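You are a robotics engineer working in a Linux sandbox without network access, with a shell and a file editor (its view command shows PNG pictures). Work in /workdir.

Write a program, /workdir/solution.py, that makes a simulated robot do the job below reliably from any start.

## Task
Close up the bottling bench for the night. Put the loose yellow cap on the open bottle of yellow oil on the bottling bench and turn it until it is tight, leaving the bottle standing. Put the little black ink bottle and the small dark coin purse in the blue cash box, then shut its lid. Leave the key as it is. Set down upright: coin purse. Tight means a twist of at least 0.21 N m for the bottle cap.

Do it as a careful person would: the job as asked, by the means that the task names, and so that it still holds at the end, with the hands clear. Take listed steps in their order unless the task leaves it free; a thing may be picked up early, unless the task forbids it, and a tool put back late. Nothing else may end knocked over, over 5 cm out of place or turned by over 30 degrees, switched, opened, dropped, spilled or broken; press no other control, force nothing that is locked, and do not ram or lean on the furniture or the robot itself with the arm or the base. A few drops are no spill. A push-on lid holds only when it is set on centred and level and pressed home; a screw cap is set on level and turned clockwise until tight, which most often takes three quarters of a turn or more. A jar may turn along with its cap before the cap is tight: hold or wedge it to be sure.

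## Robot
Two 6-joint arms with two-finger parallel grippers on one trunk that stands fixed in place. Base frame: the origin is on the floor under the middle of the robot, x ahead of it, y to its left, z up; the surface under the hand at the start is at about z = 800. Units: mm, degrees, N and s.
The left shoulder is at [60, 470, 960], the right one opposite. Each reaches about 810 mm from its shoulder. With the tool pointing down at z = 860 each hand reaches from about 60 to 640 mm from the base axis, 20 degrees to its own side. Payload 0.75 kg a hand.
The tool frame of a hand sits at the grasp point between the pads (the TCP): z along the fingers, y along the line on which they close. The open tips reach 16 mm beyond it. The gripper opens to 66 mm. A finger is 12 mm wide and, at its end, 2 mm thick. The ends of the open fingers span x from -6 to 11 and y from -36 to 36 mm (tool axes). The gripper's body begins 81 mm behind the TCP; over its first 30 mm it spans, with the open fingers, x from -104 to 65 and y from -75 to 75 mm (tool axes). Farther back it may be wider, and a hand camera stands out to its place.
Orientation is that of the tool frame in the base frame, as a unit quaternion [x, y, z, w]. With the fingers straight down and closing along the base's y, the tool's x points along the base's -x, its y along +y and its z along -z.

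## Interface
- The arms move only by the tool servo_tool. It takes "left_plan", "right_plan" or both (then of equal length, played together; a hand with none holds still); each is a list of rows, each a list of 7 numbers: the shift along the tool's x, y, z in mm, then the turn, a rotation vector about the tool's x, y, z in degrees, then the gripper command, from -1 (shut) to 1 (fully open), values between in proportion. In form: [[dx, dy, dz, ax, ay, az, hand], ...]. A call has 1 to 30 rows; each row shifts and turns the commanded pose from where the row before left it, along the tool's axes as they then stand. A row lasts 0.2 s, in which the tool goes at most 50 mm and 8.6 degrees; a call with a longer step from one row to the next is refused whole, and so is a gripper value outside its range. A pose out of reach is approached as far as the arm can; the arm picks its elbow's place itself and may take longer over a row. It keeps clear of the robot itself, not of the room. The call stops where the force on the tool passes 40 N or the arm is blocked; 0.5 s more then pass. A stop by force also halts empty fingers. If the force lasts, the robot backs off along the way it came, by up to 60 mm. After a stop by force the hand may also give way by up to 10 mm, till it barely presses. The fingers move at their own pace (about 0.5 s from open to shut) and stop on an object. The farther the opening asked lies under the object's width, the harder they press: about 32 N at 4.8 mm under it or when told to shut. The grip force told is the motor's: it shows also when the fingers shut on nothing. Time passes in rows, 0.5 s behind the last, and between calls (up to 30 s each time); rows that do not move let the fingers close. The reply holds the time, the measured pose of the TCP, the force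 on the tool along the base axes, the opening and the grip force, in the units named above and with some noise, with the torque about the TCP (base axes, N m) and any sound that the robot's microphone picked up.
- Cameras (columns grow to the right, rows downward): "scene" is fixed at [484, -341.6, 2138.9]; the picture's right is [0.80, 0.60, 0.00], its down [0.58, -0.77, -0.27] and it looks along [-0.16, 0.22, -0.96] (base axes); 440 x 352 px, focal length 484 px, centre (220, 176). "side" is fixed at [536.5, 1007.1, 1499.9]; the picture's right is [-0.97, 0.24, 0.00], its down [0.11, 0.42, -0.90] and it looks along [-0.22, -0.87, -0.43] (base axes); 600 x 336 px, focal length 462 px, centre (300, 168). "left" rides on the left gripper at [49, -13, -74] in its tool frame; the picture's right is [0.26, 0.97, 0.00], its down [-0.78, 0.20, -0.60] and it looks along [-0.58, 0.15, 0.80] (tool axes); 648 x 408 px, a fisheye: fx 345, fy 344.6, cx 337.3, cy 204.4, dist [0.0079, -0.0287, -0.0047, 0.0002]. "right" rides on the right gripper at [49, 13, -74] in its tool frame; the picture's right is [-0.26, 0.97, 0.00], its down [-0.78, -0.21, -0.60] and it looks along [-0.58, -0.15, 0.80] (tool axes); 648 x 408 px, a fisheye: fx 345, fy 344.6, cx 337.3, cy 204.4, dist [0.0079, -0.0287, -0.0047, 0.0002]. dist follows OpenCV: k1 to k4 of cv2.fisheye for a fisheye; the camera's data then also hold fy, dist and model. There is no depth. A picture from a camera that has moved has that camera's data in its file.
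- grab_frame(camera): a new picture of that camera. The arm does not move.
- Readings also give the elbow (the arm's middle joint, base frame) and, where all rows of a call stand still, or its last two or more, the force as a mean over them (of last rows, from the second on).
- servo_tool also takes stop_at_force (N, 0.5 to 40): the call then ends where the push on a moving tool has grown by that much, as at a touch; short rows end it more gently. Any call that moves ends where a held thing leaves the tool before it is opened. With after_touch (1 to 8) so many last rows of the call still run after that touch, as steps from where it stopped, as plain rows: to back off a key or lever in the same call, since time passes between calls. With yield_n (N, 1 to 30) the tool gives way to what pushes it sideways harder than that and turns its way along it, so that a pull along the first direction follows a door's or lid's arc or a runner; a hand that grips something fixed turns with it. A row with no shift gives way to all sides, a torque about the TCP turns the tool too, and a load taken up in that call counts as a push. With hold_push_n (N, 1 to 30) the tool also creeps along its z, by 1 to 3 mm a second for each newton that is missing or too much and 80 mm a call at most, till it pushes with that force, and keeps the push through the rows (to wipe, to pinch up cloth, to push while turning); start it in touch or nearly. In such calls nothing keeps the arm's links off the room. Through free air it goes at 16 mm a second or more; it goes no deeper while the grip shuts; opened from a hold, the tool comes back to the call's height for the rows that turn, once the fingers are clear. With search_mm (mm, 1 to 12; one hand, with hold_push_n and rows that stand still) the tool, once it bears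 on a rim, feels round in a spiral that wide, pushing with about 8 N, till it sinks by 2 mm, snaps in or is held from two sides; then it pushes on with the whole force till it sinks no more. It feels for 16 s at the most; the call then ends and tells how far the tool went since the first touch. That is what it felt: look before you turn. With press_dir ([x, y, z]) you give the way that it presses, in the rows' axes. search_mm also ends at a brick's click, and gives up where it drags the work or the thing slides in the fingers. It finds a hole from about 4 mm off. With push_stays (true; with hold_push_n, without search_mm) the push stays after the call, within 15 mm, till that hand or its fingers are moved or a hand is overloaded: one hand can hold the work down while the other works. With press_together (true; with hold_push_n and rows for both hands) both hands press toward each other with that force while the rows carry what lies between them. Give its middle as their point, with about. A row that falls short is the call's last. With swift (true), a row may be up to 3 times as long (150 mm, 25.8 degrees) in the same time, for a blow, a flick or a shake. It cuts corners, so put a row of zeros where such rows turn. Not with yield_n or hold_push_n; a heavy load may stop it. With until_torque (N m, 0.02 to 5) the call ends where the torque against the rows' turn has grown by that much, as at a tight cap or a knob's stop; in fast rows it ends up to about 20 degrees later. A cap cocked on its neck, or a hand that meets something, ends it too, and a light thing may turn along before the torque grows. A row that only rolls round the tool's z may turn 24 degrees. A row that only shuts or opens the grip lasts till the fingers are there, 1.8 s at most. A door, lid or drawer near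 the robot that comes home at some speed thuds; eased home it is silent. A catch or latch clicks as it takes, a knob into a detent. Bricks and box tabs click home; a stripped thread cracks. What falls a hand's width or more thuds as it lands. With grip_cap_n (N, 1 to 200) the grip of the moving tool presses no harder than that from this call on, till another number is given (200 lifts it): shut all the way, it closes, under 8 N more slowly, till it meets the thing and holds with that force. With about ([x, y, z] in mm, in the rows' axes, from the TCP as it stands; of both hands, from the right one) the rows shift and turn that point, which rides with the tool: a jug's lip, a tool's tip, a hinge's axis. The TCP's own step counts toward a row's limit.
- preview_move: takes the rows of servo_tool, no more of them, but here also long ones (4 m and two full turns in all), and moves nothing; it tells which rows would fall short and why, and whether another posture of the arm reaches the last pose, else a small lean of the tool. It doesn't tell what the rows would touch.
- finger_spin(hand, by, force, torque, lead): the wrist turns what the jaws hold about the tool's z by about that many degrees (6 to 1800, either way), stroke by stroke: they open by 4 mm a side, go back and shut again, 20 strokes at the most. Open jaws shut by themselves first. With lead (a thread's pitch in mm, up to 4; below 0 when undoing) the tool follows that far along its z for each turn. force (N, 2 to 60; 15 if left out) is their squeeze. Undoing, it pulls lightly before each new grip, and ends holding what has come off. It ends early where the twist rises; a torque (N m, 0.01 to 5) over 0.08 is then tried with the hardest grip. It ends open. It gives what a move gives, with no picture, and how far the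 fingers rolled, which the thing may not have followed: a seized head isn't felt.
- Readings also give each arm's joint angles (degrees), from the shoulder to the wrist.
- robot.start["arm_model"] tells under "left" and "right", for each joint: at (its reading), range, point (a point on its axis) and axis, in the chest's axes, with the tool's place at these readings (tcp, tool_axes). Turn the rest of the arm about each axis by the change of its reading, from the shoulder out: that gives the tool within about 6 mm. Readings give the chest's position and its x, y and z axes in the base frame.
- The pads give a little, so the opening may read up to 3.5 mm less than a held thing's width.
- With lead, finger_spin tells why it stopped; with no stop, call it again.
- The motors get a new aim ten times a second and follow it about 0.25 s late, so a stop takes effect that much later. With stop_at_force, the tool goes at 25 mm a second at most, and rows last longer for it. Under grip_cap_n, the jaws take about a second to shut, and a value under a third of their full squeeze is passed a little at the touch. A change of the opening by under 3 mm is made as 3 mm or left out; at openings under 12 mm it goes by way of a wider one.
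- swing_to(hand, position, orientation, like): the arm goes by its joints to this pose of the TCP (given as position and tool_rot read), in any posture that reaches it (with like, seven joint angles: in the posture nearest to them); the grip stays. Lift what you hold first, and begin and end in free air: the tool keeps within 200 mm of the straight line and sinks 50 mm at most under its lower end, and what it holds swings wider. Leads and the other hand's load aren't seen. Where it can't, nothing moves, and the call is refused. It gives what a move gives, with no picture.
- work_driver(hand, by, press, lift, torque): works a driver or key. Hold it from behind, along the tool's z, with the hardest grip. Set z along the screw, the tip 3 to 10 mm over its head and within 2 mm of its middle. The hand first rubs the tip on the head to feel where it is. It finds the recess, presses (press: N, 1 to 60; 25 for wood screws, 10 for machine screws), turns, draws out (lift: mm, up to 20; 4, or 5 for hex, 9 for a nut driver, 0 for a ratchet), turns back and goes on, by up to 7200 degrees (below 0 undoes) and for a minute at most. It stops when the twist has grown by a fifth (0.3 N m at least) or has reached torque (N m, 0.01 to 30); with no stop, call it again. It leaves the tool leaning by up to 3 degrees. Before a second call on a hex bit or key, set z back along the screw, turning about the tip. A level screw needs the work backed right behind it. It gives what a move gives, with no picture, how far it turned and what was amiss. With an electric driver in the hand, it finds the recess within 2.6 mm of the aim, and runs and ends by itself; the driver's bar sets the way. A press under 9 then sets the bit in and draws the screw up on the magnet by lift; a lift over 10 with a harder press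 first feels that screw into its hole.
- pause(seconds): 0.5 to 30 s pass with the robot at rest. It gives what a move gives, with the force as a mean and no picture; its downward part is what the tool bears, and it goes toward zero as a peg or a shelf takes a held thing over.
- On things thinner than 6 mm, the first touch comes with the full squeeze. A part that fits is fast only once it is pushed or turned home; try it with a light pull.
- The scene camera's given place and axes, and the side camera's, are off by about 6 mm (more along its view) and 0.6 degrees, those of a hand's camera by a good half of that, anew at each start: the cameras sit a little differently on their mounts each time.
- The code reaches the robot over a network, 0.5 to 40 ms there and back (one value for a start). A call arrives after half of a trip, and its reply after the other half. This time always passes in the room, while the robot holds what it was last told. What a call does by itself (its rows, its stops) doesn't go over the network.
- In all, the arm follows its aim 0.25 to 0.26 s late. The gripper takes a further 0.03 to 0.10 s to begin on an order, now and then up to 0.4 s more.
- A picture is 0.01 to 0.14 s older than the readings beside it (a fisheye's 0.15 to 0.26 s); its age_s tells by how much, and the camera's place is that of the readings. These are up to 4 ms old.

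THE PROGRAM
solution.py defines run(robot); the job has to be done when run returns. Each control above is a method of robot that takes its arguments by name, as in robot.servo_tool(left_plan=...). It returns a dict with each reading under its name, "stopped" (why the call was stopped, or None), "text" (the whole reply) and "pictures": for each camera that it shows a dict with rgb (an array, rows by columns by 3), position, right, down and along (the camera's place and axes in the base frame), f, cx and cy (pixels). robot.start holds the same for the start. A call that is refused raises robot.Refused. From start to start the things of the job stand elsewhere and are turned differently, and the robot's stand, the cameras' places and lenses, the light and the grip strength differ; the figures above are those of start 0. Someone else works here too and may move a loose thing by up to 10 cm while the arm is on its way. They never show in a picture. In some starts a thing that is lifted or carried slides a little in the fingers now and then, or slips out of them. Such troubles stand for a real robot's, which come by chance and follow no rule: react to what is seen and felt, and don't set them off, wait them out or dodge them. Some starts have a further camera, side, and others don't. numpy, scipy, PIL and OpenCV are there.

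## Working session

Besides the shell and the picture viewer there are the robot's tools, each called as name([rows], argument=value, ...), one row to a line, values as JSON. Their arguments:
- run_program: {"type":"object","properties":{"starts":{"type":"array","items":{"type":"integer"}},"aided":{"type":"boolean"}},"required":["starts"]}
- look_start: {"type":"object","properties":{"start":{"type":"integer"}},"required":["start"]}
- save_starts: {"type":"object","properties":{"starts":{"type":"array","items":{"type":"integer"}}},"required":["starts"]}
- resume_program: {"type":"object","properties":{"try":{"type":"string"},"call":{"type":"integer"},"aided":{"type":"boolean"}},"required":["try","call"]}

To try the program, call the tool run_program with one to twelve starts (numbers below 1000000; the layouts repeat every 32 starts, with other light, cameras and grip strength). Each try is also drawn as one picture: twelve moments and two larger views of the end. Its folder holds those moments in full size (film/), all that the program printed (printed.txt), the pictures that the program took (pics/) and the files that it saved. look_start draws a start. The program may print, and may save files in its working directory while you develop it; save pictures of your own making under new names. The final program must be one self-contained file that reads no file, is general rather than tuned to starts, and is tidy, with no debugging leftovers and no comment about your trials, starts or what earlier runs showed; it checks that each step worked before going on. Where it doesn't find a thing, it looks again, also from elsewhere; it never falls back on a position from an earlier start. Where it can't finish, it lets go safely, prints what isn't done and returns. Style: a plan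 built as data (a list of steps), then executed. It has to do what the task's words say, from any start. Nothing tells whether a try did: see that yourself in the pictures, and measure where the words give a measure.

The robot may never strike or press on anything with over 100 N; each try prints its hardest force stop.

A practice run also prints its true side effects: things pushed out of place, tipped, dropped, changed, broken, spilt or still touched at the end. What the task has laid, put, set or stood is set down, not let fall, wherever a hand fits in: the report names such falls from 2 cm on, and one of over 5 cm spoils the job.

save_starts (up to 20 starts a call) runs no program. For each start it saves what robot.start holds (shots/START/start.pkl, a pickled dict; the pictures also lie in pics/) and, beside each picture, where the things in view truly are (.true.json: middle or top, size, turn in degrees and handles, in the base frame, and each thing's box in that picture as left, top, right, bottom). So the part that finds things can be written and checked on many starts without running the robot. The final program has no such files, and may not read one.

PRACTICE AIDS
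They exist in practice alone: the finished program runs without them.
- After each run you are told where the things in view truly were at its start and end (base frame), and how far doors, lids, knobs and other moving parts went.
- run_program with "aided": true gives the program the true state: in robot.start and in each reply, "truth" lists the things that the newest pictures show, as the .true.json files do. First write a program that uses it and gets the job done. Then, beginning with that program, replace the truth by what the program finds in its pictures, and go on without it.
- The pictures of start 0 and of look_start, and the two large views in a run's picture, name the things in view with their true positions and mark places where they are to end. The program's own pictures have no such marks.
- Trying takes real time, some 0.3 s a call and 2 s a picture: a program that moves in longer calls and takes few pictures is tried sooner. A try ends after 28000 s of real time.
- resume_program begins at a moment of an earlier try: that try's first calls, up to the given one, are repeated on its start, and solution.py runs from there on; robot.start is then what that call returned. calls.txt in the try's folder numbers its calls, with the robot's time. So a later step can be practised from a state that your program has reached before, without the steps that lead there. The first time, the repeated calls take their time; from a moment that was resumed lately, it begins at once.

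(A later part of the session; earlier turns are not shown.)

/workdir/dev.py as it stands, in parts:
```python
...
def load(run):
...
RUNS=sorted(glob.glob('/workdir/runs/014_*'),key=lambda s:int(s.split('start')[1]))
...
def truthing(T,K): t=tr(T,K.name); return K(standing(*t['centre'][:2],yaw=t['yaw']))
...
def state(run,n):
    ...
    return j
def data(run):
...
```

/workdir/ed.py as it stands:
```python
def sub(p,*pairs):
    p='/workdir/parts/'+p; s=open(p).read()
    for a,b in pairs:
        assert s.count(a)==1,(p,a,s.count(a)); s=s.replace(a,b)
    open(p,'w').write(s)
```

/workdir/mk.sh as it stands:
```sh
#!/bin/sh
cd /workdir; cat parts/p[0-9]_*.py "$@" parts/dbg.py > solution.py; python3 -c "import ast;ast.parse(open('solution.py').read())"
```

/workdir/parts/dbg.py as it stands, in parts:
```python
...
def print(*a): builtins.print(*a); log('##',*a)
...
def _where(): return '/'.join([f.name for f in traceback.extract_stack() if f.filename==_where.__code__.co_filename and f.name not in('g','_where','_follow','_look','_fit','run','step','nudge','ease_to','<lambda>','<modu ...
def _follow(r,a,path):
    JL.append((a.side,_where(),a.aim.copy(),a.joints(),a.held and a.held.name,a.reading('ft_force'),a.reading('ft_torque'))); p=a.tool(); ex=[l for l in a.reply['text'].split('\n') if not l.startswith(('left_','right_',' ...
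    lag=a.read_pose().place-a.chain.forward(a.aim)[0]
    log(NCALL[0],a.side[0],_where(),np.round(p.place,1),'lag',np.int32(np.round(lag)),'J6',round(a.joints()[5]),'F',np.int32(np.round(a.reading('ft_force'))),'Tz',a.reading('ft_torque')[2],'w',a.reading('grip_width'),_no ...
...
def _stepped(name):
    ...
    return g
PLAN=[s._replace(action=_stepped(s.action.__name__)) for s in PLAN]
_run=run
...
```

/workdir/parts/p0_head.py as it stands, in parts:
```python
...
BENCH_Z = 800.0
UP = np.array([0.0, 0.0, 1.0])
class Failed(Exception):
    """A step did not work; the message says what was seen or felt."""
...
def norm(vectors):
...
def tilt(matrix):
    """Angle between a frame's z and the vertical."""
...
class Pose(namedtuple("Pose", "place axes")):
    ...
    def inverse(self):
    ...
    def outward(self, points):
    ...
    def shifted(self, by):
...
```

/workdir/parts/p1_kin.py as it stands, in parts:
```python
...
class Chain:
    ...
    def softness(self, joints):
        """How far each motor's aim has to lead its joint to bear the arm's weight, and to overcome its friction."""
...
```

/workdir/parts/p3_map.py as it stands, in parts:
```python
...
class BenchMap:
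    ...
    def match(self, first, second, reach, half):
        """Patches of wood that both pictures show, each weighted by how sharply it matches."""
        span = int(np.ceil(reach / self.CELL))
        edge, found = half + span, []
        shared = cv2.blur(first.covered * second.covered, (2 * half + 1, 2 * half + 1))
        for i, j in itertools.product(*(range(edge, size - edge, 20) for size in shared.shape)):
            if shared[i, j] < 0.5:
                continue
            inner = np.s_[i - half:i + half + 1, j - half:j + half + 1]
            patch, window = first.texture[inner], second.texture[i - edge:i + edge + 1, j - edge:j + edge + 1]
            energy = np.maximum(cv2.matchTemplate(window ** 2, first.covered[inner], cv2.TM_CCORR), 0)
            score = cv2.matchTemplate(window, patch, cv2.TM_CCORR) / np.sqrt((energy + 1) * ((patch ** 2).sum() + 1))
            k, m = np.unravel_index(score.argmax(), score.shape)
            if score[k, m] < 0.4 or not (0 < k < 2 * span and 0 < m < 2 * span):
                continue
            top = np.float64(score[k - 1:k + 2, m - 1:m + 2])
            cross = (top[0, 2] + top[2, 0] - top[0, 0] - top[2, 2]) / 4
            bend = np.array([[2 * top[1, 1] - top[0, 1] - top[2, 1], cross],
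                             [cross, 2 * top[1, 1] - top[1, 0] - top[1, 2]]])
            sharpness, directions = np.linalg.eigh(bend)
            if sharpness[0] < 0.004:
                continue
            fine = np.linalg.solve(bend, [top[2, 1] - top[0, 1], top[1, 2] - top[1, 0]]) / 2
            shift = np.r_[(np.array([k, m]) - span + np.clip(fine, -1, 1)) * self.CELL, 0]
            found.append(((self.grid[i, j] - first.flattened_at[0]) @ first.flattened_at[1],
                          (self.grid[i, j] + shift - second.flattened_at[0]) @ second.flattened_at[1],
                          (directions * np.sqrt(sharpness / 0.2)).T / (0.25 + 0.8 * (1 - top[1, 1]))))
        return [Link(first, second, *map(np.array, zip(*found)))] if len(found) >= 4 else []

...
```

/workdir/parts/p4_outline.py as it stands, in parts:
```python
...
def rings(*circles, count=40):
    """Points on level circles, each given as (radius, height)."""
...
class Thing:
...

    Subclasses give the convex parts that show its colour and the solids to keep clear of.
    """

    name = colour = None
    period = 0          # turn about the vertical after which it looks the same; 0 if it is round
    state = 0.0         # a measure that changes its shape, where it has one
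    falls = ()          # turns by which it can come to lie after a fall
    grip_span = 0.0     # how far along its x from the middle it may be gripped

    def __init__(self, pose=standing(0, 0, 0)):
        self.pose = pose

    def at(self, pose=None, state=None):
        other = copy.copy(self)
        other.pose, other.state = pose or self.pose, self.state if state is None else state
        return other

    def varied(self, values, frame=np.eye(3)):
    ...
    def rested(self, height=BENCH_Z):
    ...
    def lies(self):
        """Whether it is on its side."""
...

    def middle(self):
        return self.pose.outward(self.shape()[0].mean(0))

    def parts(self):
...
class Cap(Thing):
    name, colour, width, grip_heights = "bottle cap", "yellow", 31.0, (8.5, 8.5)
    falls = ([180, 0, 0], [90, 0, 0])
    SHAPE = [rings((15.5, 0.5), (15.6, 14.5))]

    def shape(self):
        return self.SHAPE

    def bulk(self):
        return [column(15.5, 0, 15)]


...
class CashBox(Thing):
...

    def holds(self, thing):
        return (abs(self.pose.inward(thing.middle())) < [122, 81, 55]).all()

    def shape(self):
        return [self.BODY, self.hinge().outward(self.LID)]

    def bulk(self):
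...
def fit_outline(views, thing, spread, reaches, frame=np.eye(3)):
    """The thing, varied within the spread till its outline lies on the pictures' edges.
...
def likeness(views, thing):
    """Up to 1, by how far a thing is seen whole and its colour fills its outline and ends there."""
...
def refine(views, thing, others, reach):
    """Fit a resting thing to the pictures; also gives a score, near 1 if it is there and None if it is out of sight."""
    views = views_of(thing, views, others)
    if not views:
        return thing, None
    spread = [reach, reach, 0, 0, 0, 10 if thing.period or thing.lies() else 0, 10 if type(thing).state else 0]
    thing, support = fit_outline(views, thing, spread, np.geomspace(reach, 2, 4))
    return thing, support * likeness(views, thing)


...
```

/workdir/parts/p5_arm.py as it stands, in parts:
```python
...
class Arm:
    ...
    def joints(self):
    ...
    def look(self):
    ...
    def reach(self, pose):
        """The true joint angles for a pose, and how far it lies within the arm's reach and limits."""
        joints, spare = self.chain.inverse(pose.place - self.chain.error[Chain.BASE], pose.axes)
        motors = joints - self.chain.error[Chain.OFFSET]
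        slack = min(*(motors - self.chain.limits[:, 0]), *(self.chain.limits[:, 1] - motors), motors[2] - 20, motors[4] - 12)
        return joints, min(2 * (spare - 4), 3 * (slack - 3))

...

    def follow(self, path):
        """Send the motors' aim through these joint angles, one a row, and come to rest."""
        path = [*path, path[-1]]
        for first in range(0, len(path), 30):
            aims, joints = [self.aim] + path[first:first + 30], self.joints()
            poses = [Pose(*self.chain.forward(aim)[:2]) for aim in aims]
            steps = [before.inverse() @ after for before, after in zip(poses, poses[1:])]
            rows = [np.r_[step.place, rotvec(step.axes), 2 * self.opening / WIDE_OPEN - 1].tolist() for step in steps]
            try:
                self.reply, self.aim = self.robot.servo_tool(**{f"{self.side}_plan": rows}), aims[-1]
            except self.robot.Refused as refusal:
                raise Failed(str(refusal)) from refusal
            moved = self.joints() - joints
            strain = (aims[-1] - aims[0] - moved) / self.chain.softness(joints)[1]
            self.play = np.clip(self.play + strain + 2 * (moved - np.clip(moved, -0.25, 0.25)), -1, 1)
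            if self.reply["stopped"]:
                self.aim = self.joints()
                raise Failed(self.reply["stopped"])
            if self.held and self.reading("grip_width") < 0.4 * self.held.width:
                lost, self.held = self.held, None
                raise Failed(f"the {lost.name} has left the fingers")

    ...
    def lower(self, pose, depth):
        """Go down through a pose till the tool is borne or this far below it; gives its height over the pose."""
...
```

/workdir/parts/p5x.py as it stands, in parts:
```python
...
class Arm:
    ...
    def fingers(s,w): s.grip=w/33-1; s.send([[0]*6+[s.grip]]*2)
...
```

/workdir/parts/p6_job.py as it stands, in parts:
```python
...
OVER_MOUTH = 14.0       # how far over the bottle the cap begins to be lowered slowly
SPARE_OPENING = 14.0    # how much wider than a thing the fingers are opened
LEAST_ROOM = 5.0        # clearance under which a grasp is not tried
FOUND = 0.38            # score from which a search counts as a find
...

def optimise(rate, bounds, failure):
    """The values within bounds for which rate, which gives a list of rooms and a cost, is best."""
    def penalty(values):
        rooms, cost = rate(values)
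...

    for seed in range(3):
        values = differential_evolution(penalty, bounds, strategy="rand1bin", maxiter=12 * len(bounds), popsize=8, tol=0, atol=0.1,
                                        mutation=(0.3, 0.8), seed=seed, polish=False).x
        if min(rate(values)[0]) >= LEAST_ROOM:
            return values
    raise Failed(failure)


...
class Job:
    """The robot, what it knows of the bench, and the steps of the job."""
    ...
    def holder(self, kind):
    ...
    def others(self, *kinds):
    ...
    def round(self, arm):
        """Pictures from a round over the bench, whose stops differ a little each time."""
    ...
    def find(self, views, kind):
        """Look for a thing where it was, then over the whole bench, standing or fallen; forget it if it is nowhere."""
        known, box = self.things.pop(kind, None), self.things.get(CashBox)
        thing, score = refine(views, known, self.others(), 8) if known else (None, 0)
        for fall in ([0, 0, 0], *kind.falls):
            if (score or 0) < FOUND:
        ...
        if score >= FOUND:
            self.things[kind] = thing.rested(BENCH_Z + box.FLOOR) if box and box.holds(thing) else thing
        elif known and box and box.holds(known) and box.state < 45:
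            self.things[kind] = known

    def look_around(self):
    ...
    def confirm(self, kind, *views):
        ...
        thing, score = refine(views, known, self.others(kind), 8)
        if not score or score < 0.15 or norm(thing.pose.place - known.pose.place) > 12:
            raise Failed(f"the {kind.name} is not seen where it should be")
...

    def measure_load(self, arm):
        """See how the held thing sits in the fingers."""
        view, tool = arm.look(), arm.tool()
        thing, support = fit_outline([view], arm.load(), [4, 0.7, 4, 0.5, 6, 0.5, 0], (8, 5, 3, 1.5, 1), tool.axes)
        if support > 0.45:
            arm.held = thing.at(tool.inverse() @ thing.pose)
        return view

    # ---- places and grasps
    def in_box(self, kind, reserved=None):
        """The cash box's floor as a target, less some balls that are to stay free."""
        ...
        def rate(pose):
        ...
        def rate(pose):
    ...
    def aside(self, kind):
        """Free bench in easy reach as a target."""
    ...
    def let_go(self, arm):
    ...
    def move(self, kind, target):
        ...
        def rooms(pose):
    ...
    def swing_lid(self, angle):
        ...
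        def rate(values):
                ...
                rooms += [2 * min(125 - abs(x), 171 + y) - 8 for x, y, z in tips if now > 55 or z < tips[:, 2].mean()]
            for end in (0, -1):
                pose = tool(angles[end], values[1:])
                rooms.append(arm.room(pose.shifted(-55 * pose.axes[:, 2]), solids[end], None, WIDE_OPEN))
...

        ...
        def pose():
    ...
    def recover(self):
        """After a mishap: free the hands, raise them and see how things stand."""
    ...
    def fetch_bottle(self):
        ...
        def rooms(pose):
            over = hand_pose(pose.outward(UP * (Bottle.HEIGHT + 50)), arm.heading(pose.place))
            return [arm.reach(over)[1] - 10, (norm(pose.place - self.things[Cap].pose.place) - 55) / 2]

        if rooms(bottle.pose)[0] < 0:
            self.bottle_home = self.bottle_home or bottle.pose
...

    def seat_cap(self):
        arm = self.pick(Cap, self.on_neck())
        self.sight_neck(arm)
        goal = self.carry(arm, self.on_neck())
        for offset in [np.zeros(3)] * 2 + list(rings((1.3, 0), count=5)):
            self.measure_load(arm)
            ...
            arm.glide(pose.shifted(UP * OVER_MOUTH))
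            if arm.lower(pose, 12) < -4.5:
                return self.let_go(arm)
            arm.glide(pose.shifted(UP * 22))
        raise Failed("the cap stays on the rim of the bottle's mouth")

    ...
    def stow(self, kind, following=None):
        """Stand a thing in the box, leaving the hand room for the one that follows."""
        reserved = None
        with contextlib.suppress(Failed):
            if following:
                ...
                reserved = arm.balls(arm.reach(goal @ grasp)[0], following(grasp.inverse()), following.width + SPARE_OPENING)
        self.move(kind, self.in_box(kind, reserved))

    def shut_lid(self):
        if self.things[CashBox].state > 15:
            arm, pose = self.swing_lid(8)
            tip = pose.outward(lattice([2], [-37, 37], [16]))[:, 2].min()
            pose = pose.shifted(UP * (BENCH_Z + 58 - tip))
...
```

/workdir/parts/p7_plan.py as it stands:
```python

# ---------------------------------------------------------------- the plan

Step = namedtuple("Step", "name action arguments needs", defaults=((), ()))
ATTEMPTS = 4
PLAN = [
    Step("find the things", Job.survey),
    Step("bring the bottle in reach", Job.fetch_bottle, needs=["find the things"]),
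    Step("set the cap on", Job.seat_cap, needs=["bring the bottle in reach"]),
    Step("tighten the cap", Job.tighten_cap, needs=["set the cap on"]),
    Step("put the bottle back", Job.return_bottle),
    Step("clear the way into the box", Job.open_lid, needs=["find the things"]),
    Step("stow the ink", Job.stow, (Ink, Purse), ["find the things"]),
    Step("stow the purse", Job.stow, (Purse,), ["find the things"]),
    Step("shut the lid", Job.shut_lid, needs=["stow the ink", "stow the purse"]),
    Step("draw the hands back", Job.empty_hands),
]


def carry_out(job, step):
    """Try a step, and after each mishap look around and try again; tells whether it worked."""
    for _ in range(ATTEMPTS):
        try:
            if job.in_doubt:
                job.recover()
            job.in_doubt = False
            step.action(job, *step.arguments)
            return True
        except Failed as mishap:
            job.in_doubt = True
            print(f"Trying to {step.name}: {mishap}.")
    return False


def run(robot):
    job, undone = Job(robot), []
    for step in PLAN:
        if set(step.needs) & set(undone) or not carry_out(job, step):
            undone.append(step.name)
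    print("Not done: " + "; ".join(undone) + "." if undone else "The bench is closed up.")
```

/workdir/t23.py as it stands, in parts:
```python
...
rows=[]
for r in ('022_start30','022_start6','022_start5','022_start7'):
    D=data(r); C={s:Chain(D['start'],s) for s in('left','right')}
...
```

View /workdir/v/a.png

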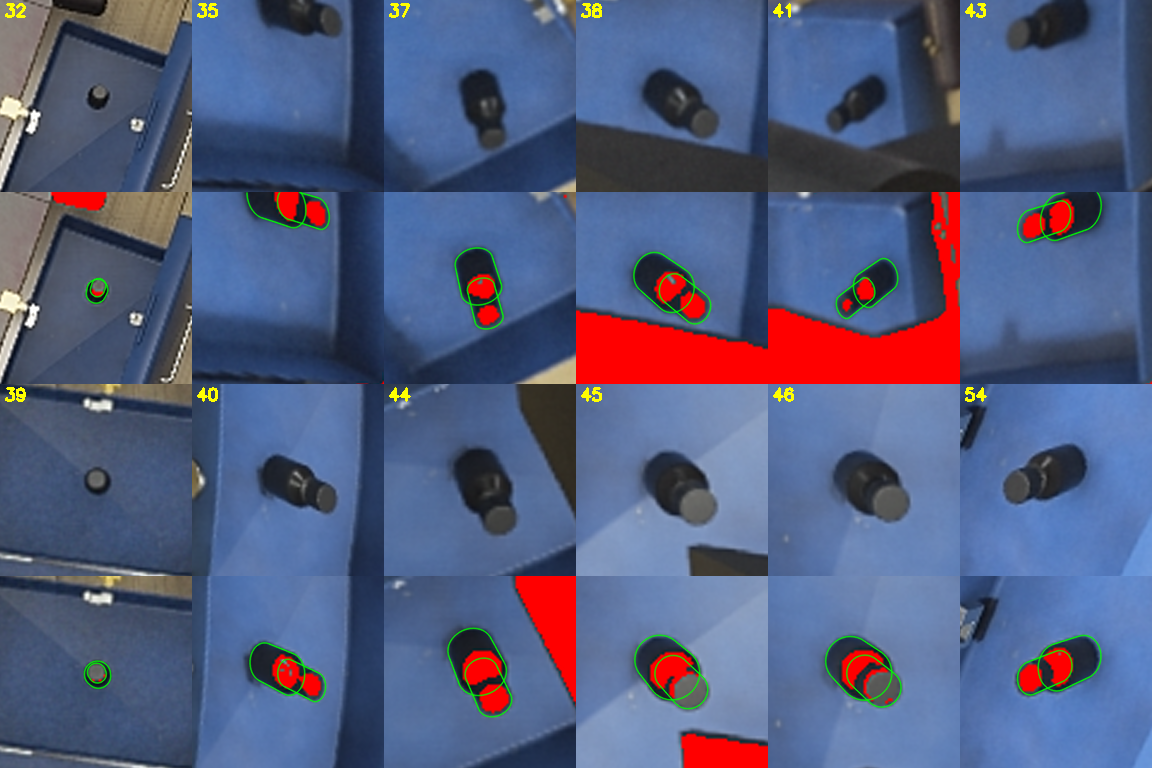

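```bash
cd /workdir && cp -r parts old/parts_022 && python3 - <<'E'
from ed import sub
sub('p4_outline.py',
('''    grip_span = 0.0     # how far along its x from the middle it may be gripped
''','''    grip_span = 0.0     # how far along its x from the middle it may be gripped
    pivoting = 1.0      # how far it is taken to turn between the pads; large only where its outline shows that
'''),
('''    def middle(self):
        return self.pose.outward(self.shape()[0].mean(0))
''','''    def holds(self, thing):
        return False

    def middle(self):
        return self.pose.outward(self.shape()[0].mean(0))
'''),
('''    name, colour, width, grip_heights = "bottle cap", "yellow", 31.0, (8.5, 8.5)''','''    name, colour, width, grip_heights, pivoting = "bottle cap", "yellow", 31.0, (8.5, 8.5), 6.0'''),
('''    def shape(self):
        return [rings((28, 4), (28, self.state))]
''','''    def seated_cap(self):
        return Cap(self.pose.shifted(UP * (self.HEIGHT - 9)))

    def holds(self, thing):
        return norm(thing.middle() - self.seated_cap().middle()) < 15

    def shape(self):
        return [rings((28, 4), (28, self.state))]
'''),
('''    spread = [reach, reach, 0, 0, 0, 10 if thing.period or thing.lies() else 0, 10 if type(thing).state else 0]
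    thing, support = fit_outline(views, thing, spread, np.geomspace(reach, 2, 4))
    return thing, support * likeness(views, thing)
''','''    turns, changes = thing.period or thing.lies(), type(thing).state and len(views) > 1
    spread = [reach, reach, 0, 0, 0, 10 * bool(turns), 10 * bool(changes)]
    thing, support = fit_outline(views, thing, spread, np.geomspace(reach, 2, 4))
    tinted = any(other.holds(thing) for other in others)
    return thing, support * likeness(views, thing) * (2 if tinted else 1)
'''))
sub('p5_arm.py',
('min(2 * (spare - 4), 3 * (slack - 3))','min(2 * (spare - 4), 14 + spare / 4, 3 * (slack - 3))'),
('''    def follow(self, path):
        """Send the motors' aim through these joint angles, one a row, and come to rest."""
''','''    def follow(self, path, retries=2):
        """Send the motors' aim through these joint angles, one a row, and come to rest.

        With the elbow nearly straight, the joints' friction alone can read as the force limit; such a stop is retried.
        """
'''),
('''            strain = (aims[-1] - aims[0] - moved) / self.chain.softness(joints)[1]
''','''            sag, friction = self.chain.softness(joints)
            strain = (aims[-1] - aims[0] - moved) / friction
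'''),
('''                self.aim = self.joints()
                raise Failed(self.reply["stopped"])
''','''                self.aim, self.play = self.joints(), -sag / friction
                if not retries or self.aim[2] > 55 or "force" not in self.reply["stopped"]:
                    raise Failed(self.reply["stopped"])
                rest = path[norm(path[:-1] - self.aim).argmin():-1]
                return self.follow([*np.linspace(self.aim, rest[0], 5)[1:-1], *rest], retries - 1)
'''))
sub('p6_job.py',
('''LEAST_ROOM = 5.0        # clearance under which a grasp is not tried''','''LEAST_ROOM = 2.0        # clearance under which a grasp is not tried'''),
('''def optimise(rate''','''class NoRoom(Failed):
    """No pose of the hand was found that is in reach and clear of things."""


def optimise(rate'''),
('''    for seed in range(3):
        values = differential_evolution(penalty, bounds, strategy="rand1bin", maxiter=12 * len(bounds), popsize=8, tol=0, atol=0.1,
                                        mutation=(0.3, 0.8), seed=seed, polish=False).x
        if min(rate(values)[0]) >= LEAST_ROOM:
            return values
    raise Failed(failure)
''','''    found = []
    for seed, enough in enumerate((12, 8, LEAST_ROOM)):
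        found.append(differential_evolution(penalty, bounds, strategy="rand1bin", maxiter=12 * len(bounds), popsize=8, tol=0,
                                            atol=0.1, mutation=(0.3, 0.8), seed=seed, polish=False).x)
        values = min(found, key=penalty)
        if min(rate(values)[0]) >= enough:
            return values
    raise NoRoom(failure)
'''),
('''        thing, score = refine(views, known, self.others(), 8) if known else (None, 0)
''','''        guesses = [known] if known else []
        if known and kind is CashBox:
            guesses += [known.at(state=0), known.at(state=known.WIDE_OPEN)]
        if kind is Cap and Bottle in self.things:
            guesses.append(self.things[Bottle].seated_cap())
        thing, score = max([(None, 0)] + [refine(views, guess, self.others(), 8) for guess in guesses], key=lambda fit: fit[1] or 0)
'''),
('score < 0.15 or','score < 0.1 or'),
('''        """See how the held thing sits in the fingers."""
        view, tool = arm.look(), arm.tool()
        thing, support = fit_outline([view], arm.load(), [4, 0.7, 4, 0.5, 6, 0.5, 0], (8, 5, 3, 1.5, 1), tool.axes)
        if support > 0.45:
            arm.held = thing.at(tool.inverse() @ thing.pose)
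        return view
''','''        """See how the held thing sits in the fingers; a large slide has to fit clearly better than a small one."""
        view, tool, spread = arm.look(), arm.tool(), [4, 0.7, 4, 0.5, arm.held.pivoting, 0.5, 0]
        near, far = (fit_outline([view], arm.load(), spread, reaches, tool.axes) for reaches in ((2, 1.5, 1), (8, 5, 3, 1.5, 1)))
        thing, support = far if far[1] > near[1] + 0.12 else near
        if support > 0.45:
            arm.held = thing.at(tool.inverse() @ thing.pose)
'''),
('''            for end in (0, -1):
''','''            rooms.append(90 - abs(np.diff([arm.reach(tool(now, values[1:]))[0] for now in angles], axis=0)).max())
            for end in (0, -1):
'''),
('''            return [arm.reach(over)[1] - 10, (norm(pose.place - self.things[Cap].pose.place) - 55) / 2]

        if rooms(bottle.pose)[0] < 0:''','''            return [arm.reach(over)[1], (norm(pose.place - self.things[Cap].pose.place) - 55) / 2]

        if rooms(bottle.pose)[0] < 10:'''),
('''    def seat_cap(self):
        arm =''','''    def seat_cap(self):
        """Lower the cap till it sinks over the bottle's neck."""
        if not self.holder(Cap) and self.things[Bottle].holds(self.things[Cap]):
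            return
        arm ='''),
('''            if arm.lower(pose, 12) < -4.5:
                return self.let_go(arm)
''','''            if arm.lower(pose, 18) < -13:
                raise Failed("the cap does not come to rest on the bottle")
            self.measure_load(arm)
            cap = arm.load().pose
            if cap.place[2] < goal.place[2] - OVER_MOUTH - 4.5 and tilt(cap.axes) < 9:
                self.let_go(arm)
                return
'''),
('''        reserved = None
        with''','''        if not self.holder(kind) and self.things[CashBox].holds(self.things[kind]):
            return
        reserved = None
        with'''),
('''        self.move(kind, self.in_box(kind, reserved))
''','''        try:
            self.move(kind, self.in_box(kind, reserved))
        except NoRoom:
            self.move(kind, self.aside(kind))
            self.move(kind, self.in_box(kind))
'''))
open('parts/p7_plan.py','w').write('''# ---------------------------------------------------------------- the plan

# A step needs the results of some earlier ones; those do nothing while their result still holds.
Step = namedtuple("Step", "name action arguments needs", defaults=((), ()))
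SURVEY = Step("find the things", Job.survey)
FETCH = Step("bring the bottle in reach", Job.fetch_bottle, needs=[SURVEY])
SEAT = Step("set the cap on", Job.seat_cap, needs=[FETCH])
TIGHTEN = Step("tighten the cap", Job.tighten_cap, needs=[FETCH, SEAT])
RETURN = Step("put the bottle back", Job.return_bottle)
CLEAR = Step("clear the way into the box", Job.open_lid, needs=[SURVEY])
INK = Step("stow the ink", Job.stow, (Ink, Purse), [SURVEY])
PURSE = Step("stow the purse", Job.stow, (Purse,), [SURVEY])
SHUT = Step("shut the lid", Job.shut_lid, needs=[INK, PURSE])
LEAVE = Step("draw the hands back", Job.empty_hands)
PLAN = [SURVEY, FETCH, SEAT, TIGHTEN, RETURN, CLEAR, INK, PURSE, SHUT, LEAVE]
ATTEMPTS = 4


def carry_out(job, step):
    """Try a step, and after each mishap look around and try again; tells whether it worked."""
    for _ in range(ATTEMPTS):
        try:
            if job.in_doubt:
                job.recover()
                for earlier in step.needs:
                    earlier.action(job, *earlier.arguments)
            job.in_doubt = False
            step.action(job, *step.arguments)
            return True
        except Failed as mishap:
            job.in_doubt = True
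            print(f"Trying to {step.name}: {mishap}.")
    return False


def run(robot):
    job, undone = Job(robot), []
    for step in PLAN:
        if any(earlier in undone for earlier in step.needs) or not carry_out(job, step):
            undone.append(step)
    print("Not done: " + "; ".join(step.name for step in undone) + "." if undone else "The bench is closed up.")


''')
sub('dbg.py',("def _follow(r,a,path):","def _follow(r,a,path,*_):"),
("PLAN=[s._replace(action=_stepped(s.action.__name__)) for s in PLAN]","""_new={}
for _s in PLAN: _new[_s.name]=_s._replace(action=_stepped(_s.action.__name__),needs=[_new[n.name] for n in _s.needs])
PLAN=list(_new.values())"""))
E
cat > t24.py <<'E'
from dev import *
for r,n,rng in (('022_start6',281,range(32,49)),('022_start30',365,range(39,56)),('022_start6',427,range(73,90))):
    D=data(r); j=state(r,n); V=[D['view'](k) for k in rng]
    for forget in (0,1):
        t0=time.time()
        if forget:
            for K in (Cap,Ink,Purse): j.things.pop(K,None)
        for K in (CashBox, Bottle, Cap, CappedBottle, Purse, Ink):
            j.find(V,K); t=j.things.get(K)
            print(K.name,t and (t.pose.place,round(t.state),round(tilt(t.pose.axes)),round(refine(V,t,j.others(K),8)[1] or 0,2)),end=' | ')
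        print(round(time.time()-t0))
E
python3 t24.py | sed 's/array//g; s/np.float64//g'
```

```text
cash box (([442.41, -44.44, 800.  ]), 76, 0, (0.78)) | oil bottle (([ 385.09, -362.64,  800.  ]), 150, 0, (0.54)) | bottle cap (([ 384.88, -363.03, 1012.81]), 0, 0, (1.58)) | capped bottle (([689.31, 367.99, 800.  ]), 0, 0, (0.68)) | coin purse (([371.32, 118.92, 800.  ]), 0, 0, (0.56)) | ink bottle (([433.46,   7.92, 804.  ]), 0, 0, (0.52)) | 3
cash box (([442.4 , -44.46, 800.  ]), 76, 0, (0.77)) | oil bottle (([ 385.12, -362.62,  800.  ]), 150, 0, (0.53)) | bottle cap (([ 384.12, -362.66, 1015.  ]), 0, 0, (1.24)) | capped bottle (([689.3 , 367.99, 800.  ]), 0, 0, (0.68)) | coin purse (([371.32, 118.92, 800.  ]), 0, 0, (0.56)) | ink bottle (([433.89,   7.28, 804.  ]), 0, 0, (0.52)) | 10
cash box (([371.6 , -88.08, 800.  ]), 104, 0, (0.65)) | oil bottle (([ 406.03, -253.08,  800.  ]), 150, 0, (0.67)) | bottle cap (([ 405.75, -251.3 , 1014.43]), 0, 0, (1.58)) | capped bottle (([590.67, 375.72, 800.  ]), 0, 0, (0.8)) | coin purse (([403.56, 402.76, 800.  ]), 0, 0, (0.79)) | ink bottle (([370.37, -87.57, 804.  ]), 0, 0, (0.52)) | 2
cash box (([371.6 , -88.04, 800.  ]), 104, 0, (0.64)) | oil bottle (([ 406.11, -253.17,  800.  ]), 150, 0, (0.64)) | bottle cap (([ 405.46, -251.34, 1015.  ]), 0, 0, (1.48)) | capped bottle (([590.67, 375.72, 800.  ]), 0, 0, (0.8)) | coin purse (([403.56, 402.76, 800.  ]), 0, 0, (0.79)) | ink bottle (([370.98, -86.63, 804.  ]), 0, 0, (0.52)) | 8
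cash box (([446.77, -50.63, 800.  ]), -1, 0, (0.8)) | oil bottle (([ 386.67, -364.85,  800.  ]), 147, 0, (0.53)) | bottle cap (([ 385.27, -363.24, 1012.81]), 0, 0, (1.5)) | capped bottle (([689.04, 368.41, 800.  ]), 0, 0, (0.71)) | coin purse (([430.89,  -4.07, 804.  ]), 0, 0, 0) | ink bottle None | 22
cash box (([446.78, -50.65, 800.  ]), -1, 0, (0.8)) | oil bottle (([ 386.69, -365.06,  800.  ]), 147, 0, (0.54)) | bottle cap (([ 384.62, -362.54, 1015.  ]), 0, 0, (0.97)) | capped bottle (([689.04, 368.41, 800.  ]), 0, 0, (0.71)) | coin purse None | ink bottle None | 21
```

```bash
cd /workdir && python3 - <<'E'
from ed import sub
sub('p4_outline.py',
('''    def holds(self, thing):
        return False

''',''),
('''    tinted = any(other.holds(thing) for other in others)''','''    tinted = any(other.colour == "blue" and other.holds(thing) for other in others)'''))
sub('p6_job.py',
('''        known, box = self.things.pop(kind, None), self.things.get(CashBox)
        guesses = [known] if known else []
''','''        known, box = self.things.get(kind), self.things.get(CashBox)
        if known and known is not box and box and box.holds(known) and box.state < 45:
            return
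        guesses = [self.things.pop(kind)] if known else []
'''),
('''            self.things[kind] = thing.rested(BENCH_Z + box.FLOOR) if box and box.holds(thing) else thing
        elif known and box and box.holds(known) and box.state < 45:
            self.things[kind] = known
''','''            self.things[kind] = thing.rested(BENCH_Z + box.FLOOR) if CashBox in self.things and box.holds(thing) else thing
'''))
E
cat > t25.py <<'E'
from dev import *
for r in RUNS:
    T,V,ch=load(r); V=[v for v in V if v.tag=='cal' or v.chain is None][:17]
    b=truthing(T,Bottle); print(r,refine(V,b.seated_cap(),[b],8)[1])
E
python3 t25.py; ./mk.sh
```

```text
/workdir/runs/014_start0 0.0
/workdir/runs/014_start2 0.0
/workdir/runs/014_start5 0.0
/workdir/runs/014_start6 -0.0033537781220958347
/workdir/runs/014_start8 -0.0010416515654036373
/workdir/runs/014_start11 0.0
/workdir/runs/014_start16 -6.897077041487434e-05
/workdir/runs/014_start23 0.0004214447043710577
/workdir/runs/014_start29 -0.0003611389289995133
/workdir/runs/014_start30 -0.0008428919618424484
```

run_program(starts=[37,7,36,40,61,48], aided=true)

```text
start 37: the program did not end by itself; ended at 607 s after 369 calls; force stops 0; side effects: none; picture: runs/023_start37/film.png
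truly, at the start (base frame, mm): oil bottle middle [577.0, -212.0, 912.0], turned 162.0 degrees; coin purse middle [477.0, 212.0, 832.0], turned -178.0 degrees; cash box top [433.0, 24.0, 804.0], turned -113.0 degrees; ink bottle middle [550.0, 280.0, 824.0], turned -90.0 degrees; cash box lid middle [513.0, -9.0, 945.0], turned to 76.0 degrees (shut 0.0, open 105.0); cash box key middle [350.0, 54.0, 830.0], turned to 90.0 degrees (shut 0.0, open 90.0); cash box middle [433.0, 24.0, 829.0], turned -113.0 degrees; lid middle [550.0, 280.0, 845.0], turned -90.0 degrees
truly, at the end (base frame, mm): oil bottle middle [577.0, -212.0, 912.0], turned 162.0 degrees; coin purse middle [395.0, -11.0, 836.0], turned -34.0 degrees; cash box top [433.0, 24.0, 804.0], turned -113.0 degrees; ink bottle middle [422.0, 74.0, 828.0], turned -31.0 degrees; cash box lid middle [513.0, -9.0, 945.0], turned to 76.0 degrees (shut 0.0, open 105.0); cash box middle [433.0, 24.0, 829.0], turned -113.0 degrees; cash box key middle [350.0, 54.0, 830.0], turned to 90.0 degrees (shut 0.0, open 90.0); lid middle [422.0, 74.0, 849.0], turned -31.0 degrees; bottle cap middle [470.0, -250.0, 807.0], turned -90.0 degrees; plus key middle [642.0, 44.0, 817.0], slid to -0.0 (shut 0.0, open 2.0); equals key middle [642.0, 68.0, 817.0], slid to -0.0 (shut 0.0, open 2.0); 0 key middle [642.0, 92.0, 817.0], slid to -0.0 (shut 0.0, open 2.0); minus key middle [665.0, 44.0, 817.0], slid to -0.0 (shut 0.0, open 2.0); clear key middle [642.0, 116.0, 817.0], slid to -0.0 (shut 0.0, open 2.0); 3 key middle [665.0, 68.0, 817.0], slid to -0.0 (shut 0.0, open 2.0); index card middle [670.0, -80.0, 800.0], turned -81.0 degrees
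truly, parts that move: cash box lid turns from 0 (shut) to 105 (open) degrees: 76 at the start, 76 to 76 on the way, 76 at the end; cash box key turns from 0 (shut) to 90 (open) degrees: 90 at the start, 90 to 90 on the way, 90 at the end; kitchen scale tare button slides from 0 (shut) to 2 (open) mm: -0 at the start, -0 to -0 on the way, -0 at the end; clear key slides from 0 (shut) to 2 (open) mm: -0 at the start, -0 to -0 on the way, -0 at the end; 1 key slides from 0 (shut) to 2 (open) mm: -0 at the start, -0 to -0 on the way, -0 at the end; 0 key slides from 0 (shut) to 2 (open) mm: -0 at the start, -0 to -0 on the way, -0 at the end; 4 key slides from 0 (shut) to 2 (open) mm: -0 at the start, -0 to -0 on the way, -0 at the end; 2 key slides from 0 (shut) to 2 (open) mm: -0 at the start, -0 to -0 on the way, -0 at the end
Trying to bring the bottle in reach: the oil bottle is not seen where it should be.
Trying to bring the bottle in reach: the oil bottle is not seen where it should be.
Trying to bring the bottle in reach: the oil bottle is not seen where it should be.
Trying to bring the bottle in reach: the oil bottle is not seen where it should be.

start 7: the program ran to its end; ended at 1287 s after 777 calls; force stops 4, the hardest at 40 N; side effects: none; picture: runs/023_start7/film.png
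truly, at the start (base frame, mm): oil bottle middle [499.0, -218.0, 912.0], turned 98.0 degrees; coin purse middle [367.0, 262.0, 832.0], turned -45.0 degrees; cash box top [412.0, -23.0, 804.0], turned 78.0 degrees; ink bottle middle [500.0, 230.0, 824.0], turned -90.0 degrees; cash box lid middle [327.0, -5.0, 945.0], turned to 76.0 degrees (shut 0.0, open 105.0); cash box middle [412.0, -23.0, 829.0], turned 78.0 degrees; cash box key middle [500.0, -37.0, 830.0], turned to 90.0 degrees (shut 0.0, open 90.0); lid middle [500.0, 230.0, 845.0], turned -90.0 degrees; bottle cap middle [420.0, -300.0, 807.0], turned -90.0 degrees; clear key middle [592.0, 66.0, 817.0], slid to -0.0 (shut 0.0, open 2.0); 0 key middle [592.0, 42.0, 817.0], slid to -0.0 (shut 0.0, open 2.0); equals key middle [592.0, 18.0, 817.0], slid to -0.0 (shut 0.0, open 2.0)
truly, at the end (base frame, mm): oil bottle middle [497.0, -247.0, 912.0], turned 145.0 degrees; coin purse middle [406.0, 38.0, 836.0], turned -46.0 degrees; cash box top [412.0, -23.0, 804.0], turned 78.0 degrees; ink bottle middle [402.0, -36.0, 828.0], turned 87.0 degrees; cash box lid middle [413.0, -24.0, 877.0], turned to -0.0 degrees (shut 0.0, open 105.0); bottle cap middle [497.0, -247.0, 1020.0], turned -97.0 degrees; bottle cap middle [640.0, 420.0, 1020.0], turned 30.0 degrees
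truly, parts that move: cash box lid turns from 0 (shut) to 105 (open) degrees: 76 at the start, -0 to 105 on the way, -0 at the end; cash box key turns from 0 (shut) to 90 (open) degrees: 90 at the start, 90 to 90 on the way, 90 at the end; clear key slides from 0 (shut) to 2 (open) mm: -0 at the start, -0 to -0 on the way, -0 at the end; 0 key slides from 0 (shut) to 2 (open) mm: -0 at the start, -0 to -0 on the way, -0 at the end; equals key slides from 0 (shut) to 2 (open) mm: -0 at the start, -0 to -0 on the way, -0 at the end; ink pad lid turns from 0 (shut) to 150 (open) degrees: -0 at the start, -0 to -0 on the way, -0 at the end; kitchen scale tare button slides from 0 (shut) to 2 (open) mm: -0 at the start, -0 to -0 on the way, -0 at the end; 1 key slides from 0 (shut) to 2 (open) mm: -0 at the start, -0 to -0 on the way, -0 at the end
Trying to bring the bottle in reach: stopped in row 3 (right hand): the held thing left the tool; the commanded pose is now the measured one.
Trying to bring the bottle in reach: the oil bottle is not seen where it should be.
Trying to put the bottle back: the oil bottle is not seen where it should be.
The bench is closed up.

start 36: the program ran to its end; ended at 672 s after 422 calls; force stops 0; side effects: none; picture: runs/023_start36/film.png
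truly, at the start (base frame, mm): oil bottle middle [439.0, -237.0, 912.0], turned 3.0 degrees; coin purse middle [380.0, 221.0, 832.0], turned 141.0 degrees; cash box top [403.0, -12.0, 804.0], turned -127.0 degrees; ink bottle middle [500.0, 230.0, 824.0], turned -90.0 degrees; cash box lid middle [472.0, -65.0, 945.0], turned to 76.0 degrees (shut 0.0, open 105.0); cash box key middle [330.0, 39.0, 830.0], turned to 90.0 degrees (shut 0.0, open 90.0); cash box middle [403.0, -12.0, 829.0], turned -127.0 degrees; lid middle [500.0, 230.0, 845.0], turned -90.0 degrees; bottle cap middle [420.0, -300.0, 807.0], turned -90.0 degrees
truly, at the end (base frame, mm): oil bottle middle [438.0, -240.0, 912.0], turned -16.0 degrees; coin purse middle [419.0, 58.0, 836.0], turned -64.0 degrees; cash box top [404.0, -12.0, 804.0], turned -127.0 degrees; ink bottle middle [359.0, -33.0, 828.0], turned -7.0 degrees; cash box lid middle [402.0, -11.0, 877.0], turned to -0.0 degrees (shut 0.0, open 105.0); bottle cap middle [438.0, -240.0, 1020.0], turned -75.0 degrees; bottle cap middle [640.0, 420.0, 1020.0], turned 30.0 degrees
truly, parts that move: cash box lid turns from 0 (shut) to 105 (open) degrees: 76 at the start, -0 to 76 on the way, -0 at the end; cash box key turns from 0 (shut) to 90 (open) degrees: 90 at the start, 90 to 90 on the way, 90 at the end; ink pad lid turns from 0 (shut) to 150 (open) degrees: -0 at the start, -0 to -0 on the way, -0 at the end; kitchen scale tare button slides from 0 (shut) to 2 (open) mm: -0 at the start, -0 to -0 on the way, -0 at the end; clear key slides from 0 (shut) to 2 (open) mm: -0 at the start, -0 to -0 on the way, -0 at the end; 1 key slides from 0 (shut) to 2 (open) mm: -0 at the start, -0 to -0 on the way, -0 at the end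; 0 key slides from 0 (shut) to 2 (open) mm: -0 at the start, -0 to -0 on the way, -0 at the end; 4 key slides from 0 (shut) to 2 (open) mm: -0 at the start, -0 to -0 on the way, -0 at the end
The bench is closed up.

start 40: the program ran to its end; ended at 1126 s after 651 calls; force stops 2, the hardest at 40 N; side effects: none; picture: runs/023_start40/film.png
truly, at the start (base frame, mm): oil bottle middle [344.0, -317.0, 912.0], turned 52.0 degrees; coin purse middle [478.0, 302.0, 832.0], turned -151.0 degrees; cash box top [389.0, 49.0, 804.0], turned 10.0 degrees; ink bottle middle [500.0, 230.0, 824.0], turned -90.0 degrees; cash box lid middle [375.0, 134.0, 945.0], turned to 76.0 degrees (shut 0.0, open 105.0); cash box key middle [408.0, -38.0, 830.0], turned to 90.0 degrees (shut 0.0, open 90.0); cash box middle [389.0, 49.0, 829.0], turned 10.0 degrees; lid middle [500.0, 230.0, 845.0], turned -90.0 degrees; bottle cap middle [420.0, -300.0, 807.0], turned -90.0 degrees; clear key middle [592.0, 66.0, 817.0], slid to -0.0 (shut 0.0, open 2.0); 0 key middle [592.0, 42.0, 817.0], slid to -0.0 (shut 0.0, open 2.0); equals key middle [592.0, 18.0, 817.0], slid to -0.0 (shut 0.0, open 2.0)
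truly, at the end (base frame, mm): oil bottle middle [343.0, -320.0, 912.0], turned 46.0 degrees; coin purse middle [331.0, 30.0, 836.0], turned 164.0 degrees; ink bottle middle [412.0, 26.0, 828.0], turned 55.0 degrees; cash box lid middle [389.0, 48.0, 877.0], turned to -0.0 degrees (shut 0.0, open 105.0); bottle cap middle [343.0, -320.0, 1020.0], turned -144.0 degrees; bottle cap middle [640.0, 420.0, 1020.0], turned 30.0 degrees
truly, parts that move: cash box lid turns from 0 (shut) to 105 (open) degrees: 76 at the start, -0 to 105 on the way, -0 at the end; cash box key turns from 0 (shut) to 90 (open) degrees: 90 at the start, 90 to 90 on the way, 90 at the end; clear key slides from 0 (shut) to 2 (open) mm: -0 at the start, -0 to -0 on the way, -0 at the end; 0 key slides from 0 (shut) to 2 (open) mm: -0 at the start, -0 to -0 on the way, -0 at the end; equals key slides from 0 (shut) to 2 (open) mm: -0 at the start, -0 to -0 on the way, -0 at the end; ink pad lid turns from 0 (shut) to 150 (open) degrees: -0 at the start, -0 to -0 on the way, -0 at the end; kitchen scale tare button slides from 0 (shut) to 2 (open) mm: -0 at the start, -0 to -0 on the way, -0 at the end; 1 key slides from 0 (shut) to 2 (open) mm: -0 at the start, -0 to -0 on the way, -0 at the end
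Trying to set the cap on: stopped in row 3 (right hand): the force on the tool passed its limit at 40 N (the readings are from after the stop); the commanded pose is now the measured one.
Trying to clear the way into the box: stopped in row 3 (left hand): the force on the tool passed its limit at 40 N (the readings are from after the stop); the commanded pose is now the measured one.
The bench is closed up.

start 61: the program ran to its end; ended at 1025 s after 683 calls; force stops 0; side effects: none; picture: runs/023_start61/film.png
truly, at the start (base frame, mm): oil bottle middle [551.0, -181.0, 912.0], turned -29.0 degrees; coin purse middle [337.0, 252.0, 832.0], turned 141.0 degrees; cash box top [446.0, 14.0, 804.0], turned -98.0 degrees; ink bottle middle [500.0, 280.0, 824.0], turned -90.0 degrees; cash box lid middle [532.0, 1.0, 945.0], turned to 76.0 degrees (shut 0.0, open 105.0); cash box key middle [358.0, 23.0, 830.0], turned to 90.0 degrees (shut 0.0, open 90.0); cash box middle [446.0, 14.0, 829.0], turned -98.0 degrees; lid middle [500.0, 280.0, 845.0], turned -90.0 degrees; left bay door middle [409.0, -1002.0, 910.0], turned to 168.0 degrees (shut 0.0, open 172.0)
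truly, at the end (base frame, mm): oil bottle middle [504.0, -241.0, 912.0], turned -57.0 degrees; coin purse middle [432.0, 77.0, 836.0], turned -16.0 degrees; cash box top [447.0, 13.0, 804.0], turned -98.0 degrees; ink bottle middle [435.0, -28.0, 828.0], turned 79.0 degrees; cash box lid middle [446.0, 14.0, 877.0], turned to -0.0 degrees (shut 0.0, open 105.0); bottle cap middle [504.0, -241.0, 1020.0], turned -57.0 degrees; bottle cap middle [640.0, 470.0, 1020.0], turned 30.0 degrees
truly, parts that move: cash box lid turns from 0 (shut) to 105 (open) degrees: 76 at the start, -0 to 76 on the way, -0 at the end; cash box key turns from 0 (shut) to 90 (open) degrees: 90 at the start, 90 to 90 on the way, 90 at the end; left bay door turns from 0 (shut) to 172 (open) degrees: 168 at the start, 168 to 168 on the way, 168 at the end; ink pad lid turns from 0 (shut) to 150 (open) degrees: -0 at the start, -0 to -0 on the way, -0 at the end; kitchen scale tare button slides from 0 (shut) to 2 (open) mm: -0 at the start, -0 to -0 on the way, -0 at the end; clear key slides from 0 (shut) to 2 (open) mm: -0 at the start, -0 to -0 on the way, -0 at the end; 0 key slides from 0 (shut) to 2 (open) mm: -0 at the start, -0 to -0 on the way, -0 at the end; 1 key slides from 0 (shut) to 2 (open) mm: -0 at the start, -0 to -0 on the way, -0 at the end
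Trying to bring the bottle in reach: the oil bottle is not seen where it should be.
The bench is closed up.

start 48: the program ran to its end; ended at 1143 s after 690 calls; force stops 1, the hardest at 40 N; side effects: none; picture: runs/023_start48/film.png
truly, at the start (base frame, mm): oil bottle middle [401.0, -274.0, 912.0], turned 49.0 degrees; coin purse middle [323.0, 93.0, 832.0], turned -83.0 degrees; cash box top [460.0, -30.0, 804.0], turned -90.0 degrees; ink bottle middle [500.0, 180.0, 824.0], turned -90.0 degrees; cash box lid middle [547.0, -30.0, 945.0], turned to 76.0 degrees (shut 0.0, open 105.0); cash box key middle [371.0, -34.0, 830.0], turned to 90.0 degrees (shut 0.0, open 90.0); lid middle [500.0, 180.0, 845.0], turned -90.0 degrees; cash box middle [461.0, -30.0, 829.0], turned -90.0 degrees; bottle cap middle [420.0, -350.0, 807.0], turned -90.0 degrees; clear key middle [592.0, 16.0, 817.0], slid to -0.0 (shut 0.0, open 2.0); plus key middle [592.0, -56.0, 817.0], slid to -0.0 (shut 0.0, open 2.0); 0 key middle [592.0, -8.0, 817.0], slid to -0.0 (shut 0.0, open 2.0); kitchen scale tare button middle [601.0, 112.0, 819.0], slid to -0.0 (shut 0.0, open 2.0)
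truly, at the end (base frame, mm): oil bottle middle [399.0, -278.0, 912.0], turned 28.0 degrees; coin purse middle [438.0, 29.0, 836.0], turned -18.0 degrees; ink bottle middle [452.0, -27.0, 828.0], turned -42.0 degrees; cash box lid middle [459.0, -30.0, 877.0], turned to -0.0 degrees (shut 0.0, open 105.0); bottle cap middle [399.0, -278.0, 1020.0], turned -61.0 degrees; bottle cap middle [640.0, 370.0, 1020.0], turned 30.0 degrees
truly, parts that move: cash box lid turns from 0 (shut) to 105 (open) degrees: 76 at the start, -0 to 76 on the way, -0 at the end; cash box key turns from 0 (shut) to 90 (open) degrees: 90 at the start, 90 to 90 on the way, 90 at the end; clear key slides from 0 (shut) to 2 (open) mm: -0 at the start, -0 to -0 on the way, -0 at the end; plus key slides from 0 (shut) to 2 (open) mm: -0 at the start, -0 to -0 on the way, -0 at the end; 0 key slides from 0 (shut) to 2 (open) mm: -0 at the start, -0 to -0 on the way, -0 at the end; kitchen scale tare button slides from 0 (shut) to 2 (open) mm: -0 at the start, -0 to -0 on the way, -0 at the end; ink pad lid turns from 0 (shut) to 150 (open) degrees: -0 at the start, -0 to -0 on the way, -0 at the end; minus key slides from 0 (shut) to 2 (open) mm: -0 at the start, -0 to -0 on the way, -0 at the end
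Trying to set the cap on: stopped in row 2 (right hand): the force on the tool passed its limit at 40 N (the readings are from after the stop); the commanded pose is now the measured one.
Trying to stow the ink: the ink bottle is not seen where it should be.
Trying to stow the ink: the ink bottle is not seen where it should be.
The bench is closed up.
```

```bash
cd /workdir; tail -5 runs/023_start37/log.txt | cut -c1-250; tail -3 runs/023_start37/calls.txt; tail -5 runs/023_start37/printed.txt | cut -c1-250; ls -la runs/023_start37; free -m; grep -h cpu runs/023*/log.txt; df -h /workdir | tail -1
```

```text
366 l let_go/glide [390.9  -7.4 884.1] lag [ -1   2 -15] J6 -157 F [-6 10 -7] Tz -0.02 w 40.5 
367 l let_go/glide [390.8  -7.8 887.8] lag [ -1   1 -14] J6 -157 F [-6  9 -6] Tz 0.07 w 40.5 
368 l let_go/glide [390.1  -7.2 890.2] lag [ -1   1 -15] J6 -157 F [-7 10 -7] Tz -0.04 w 40.5 
  fit 100 confirm/refine coin purse [393.9  -8.4 804. ] d [ 1.4 -0.8  0. ] yaw -35 tilt 0.0 state 0.0 sup 0.95
  refine coin purse [393.86  -8.42 804.  ] 0.0 1.32
367 605.4 s servo_tool
368 606.5 s servo_tool
369 606.6 s grab_frame
Trying to bring the bottle in reach: the oil bottle is not seen where it should be.
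Trying to bring the bottle in reach: the oil bottle is not seen where it should be.
Trying to bring the bottle in reach: the oil bottle is not seen where it should be.
Trying to bring the bottle in reach: the oil bottle is not seen where it should be.
total 338576
drwxr-xr-x  4 agent agent     4096 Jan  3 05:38 .
drwxr-xr-x 45 agent agent     4096 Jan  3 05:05 ..
-rw-r--r--  1 agent agent     8331 Jan  1  1970 calls.txt
drwxr-xr-x  2 agent agent     4096 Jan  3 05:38 film
-rw-r--r--  1 agent agent  1369078 Jan  1  1970 film.png
-rw-r--r--  1 agent agent    33430 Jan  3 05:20 log.txt
drwxr-xr-x  2 agent agent    12288 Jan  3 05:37 pics
-rw-r--r--  1 agent agent      336 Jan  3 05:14 printed.txt
-rw-r--r--  1 agent agent    87732 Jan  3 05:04 solution.py
-rw-r--r--  1 agent agent 49355032 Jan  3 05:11 state129.pkl
-rw-r--r--  1 agent agent 51640657 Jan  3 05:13 state188.pkl
-rw-r--r--  1 agent agent 53926035 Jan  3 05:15 state248.pkl
-rw-r--r--  1 agent agent 56198110 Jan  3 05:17 state300.pkl
-rw-r--r--  1 agent agent 42148097 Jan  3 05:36 state369.pkl
-rw-r--r--  1 agent agent 44794252 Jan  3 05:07 state39.pkl
-rw-r--r--  1 agent agent 47073243 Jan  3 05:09 state84.pkl
               total        used        free      shared  buff/cache   available
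Mem:            3984         353        3207          13         652        3630
Swap:              0           0           0
cpu 241.28
cpu 273.98
cpu 303.5
cpu 269.7
cpu 312.38
/dev/vda        252G  8.5G   73G  11% /
```

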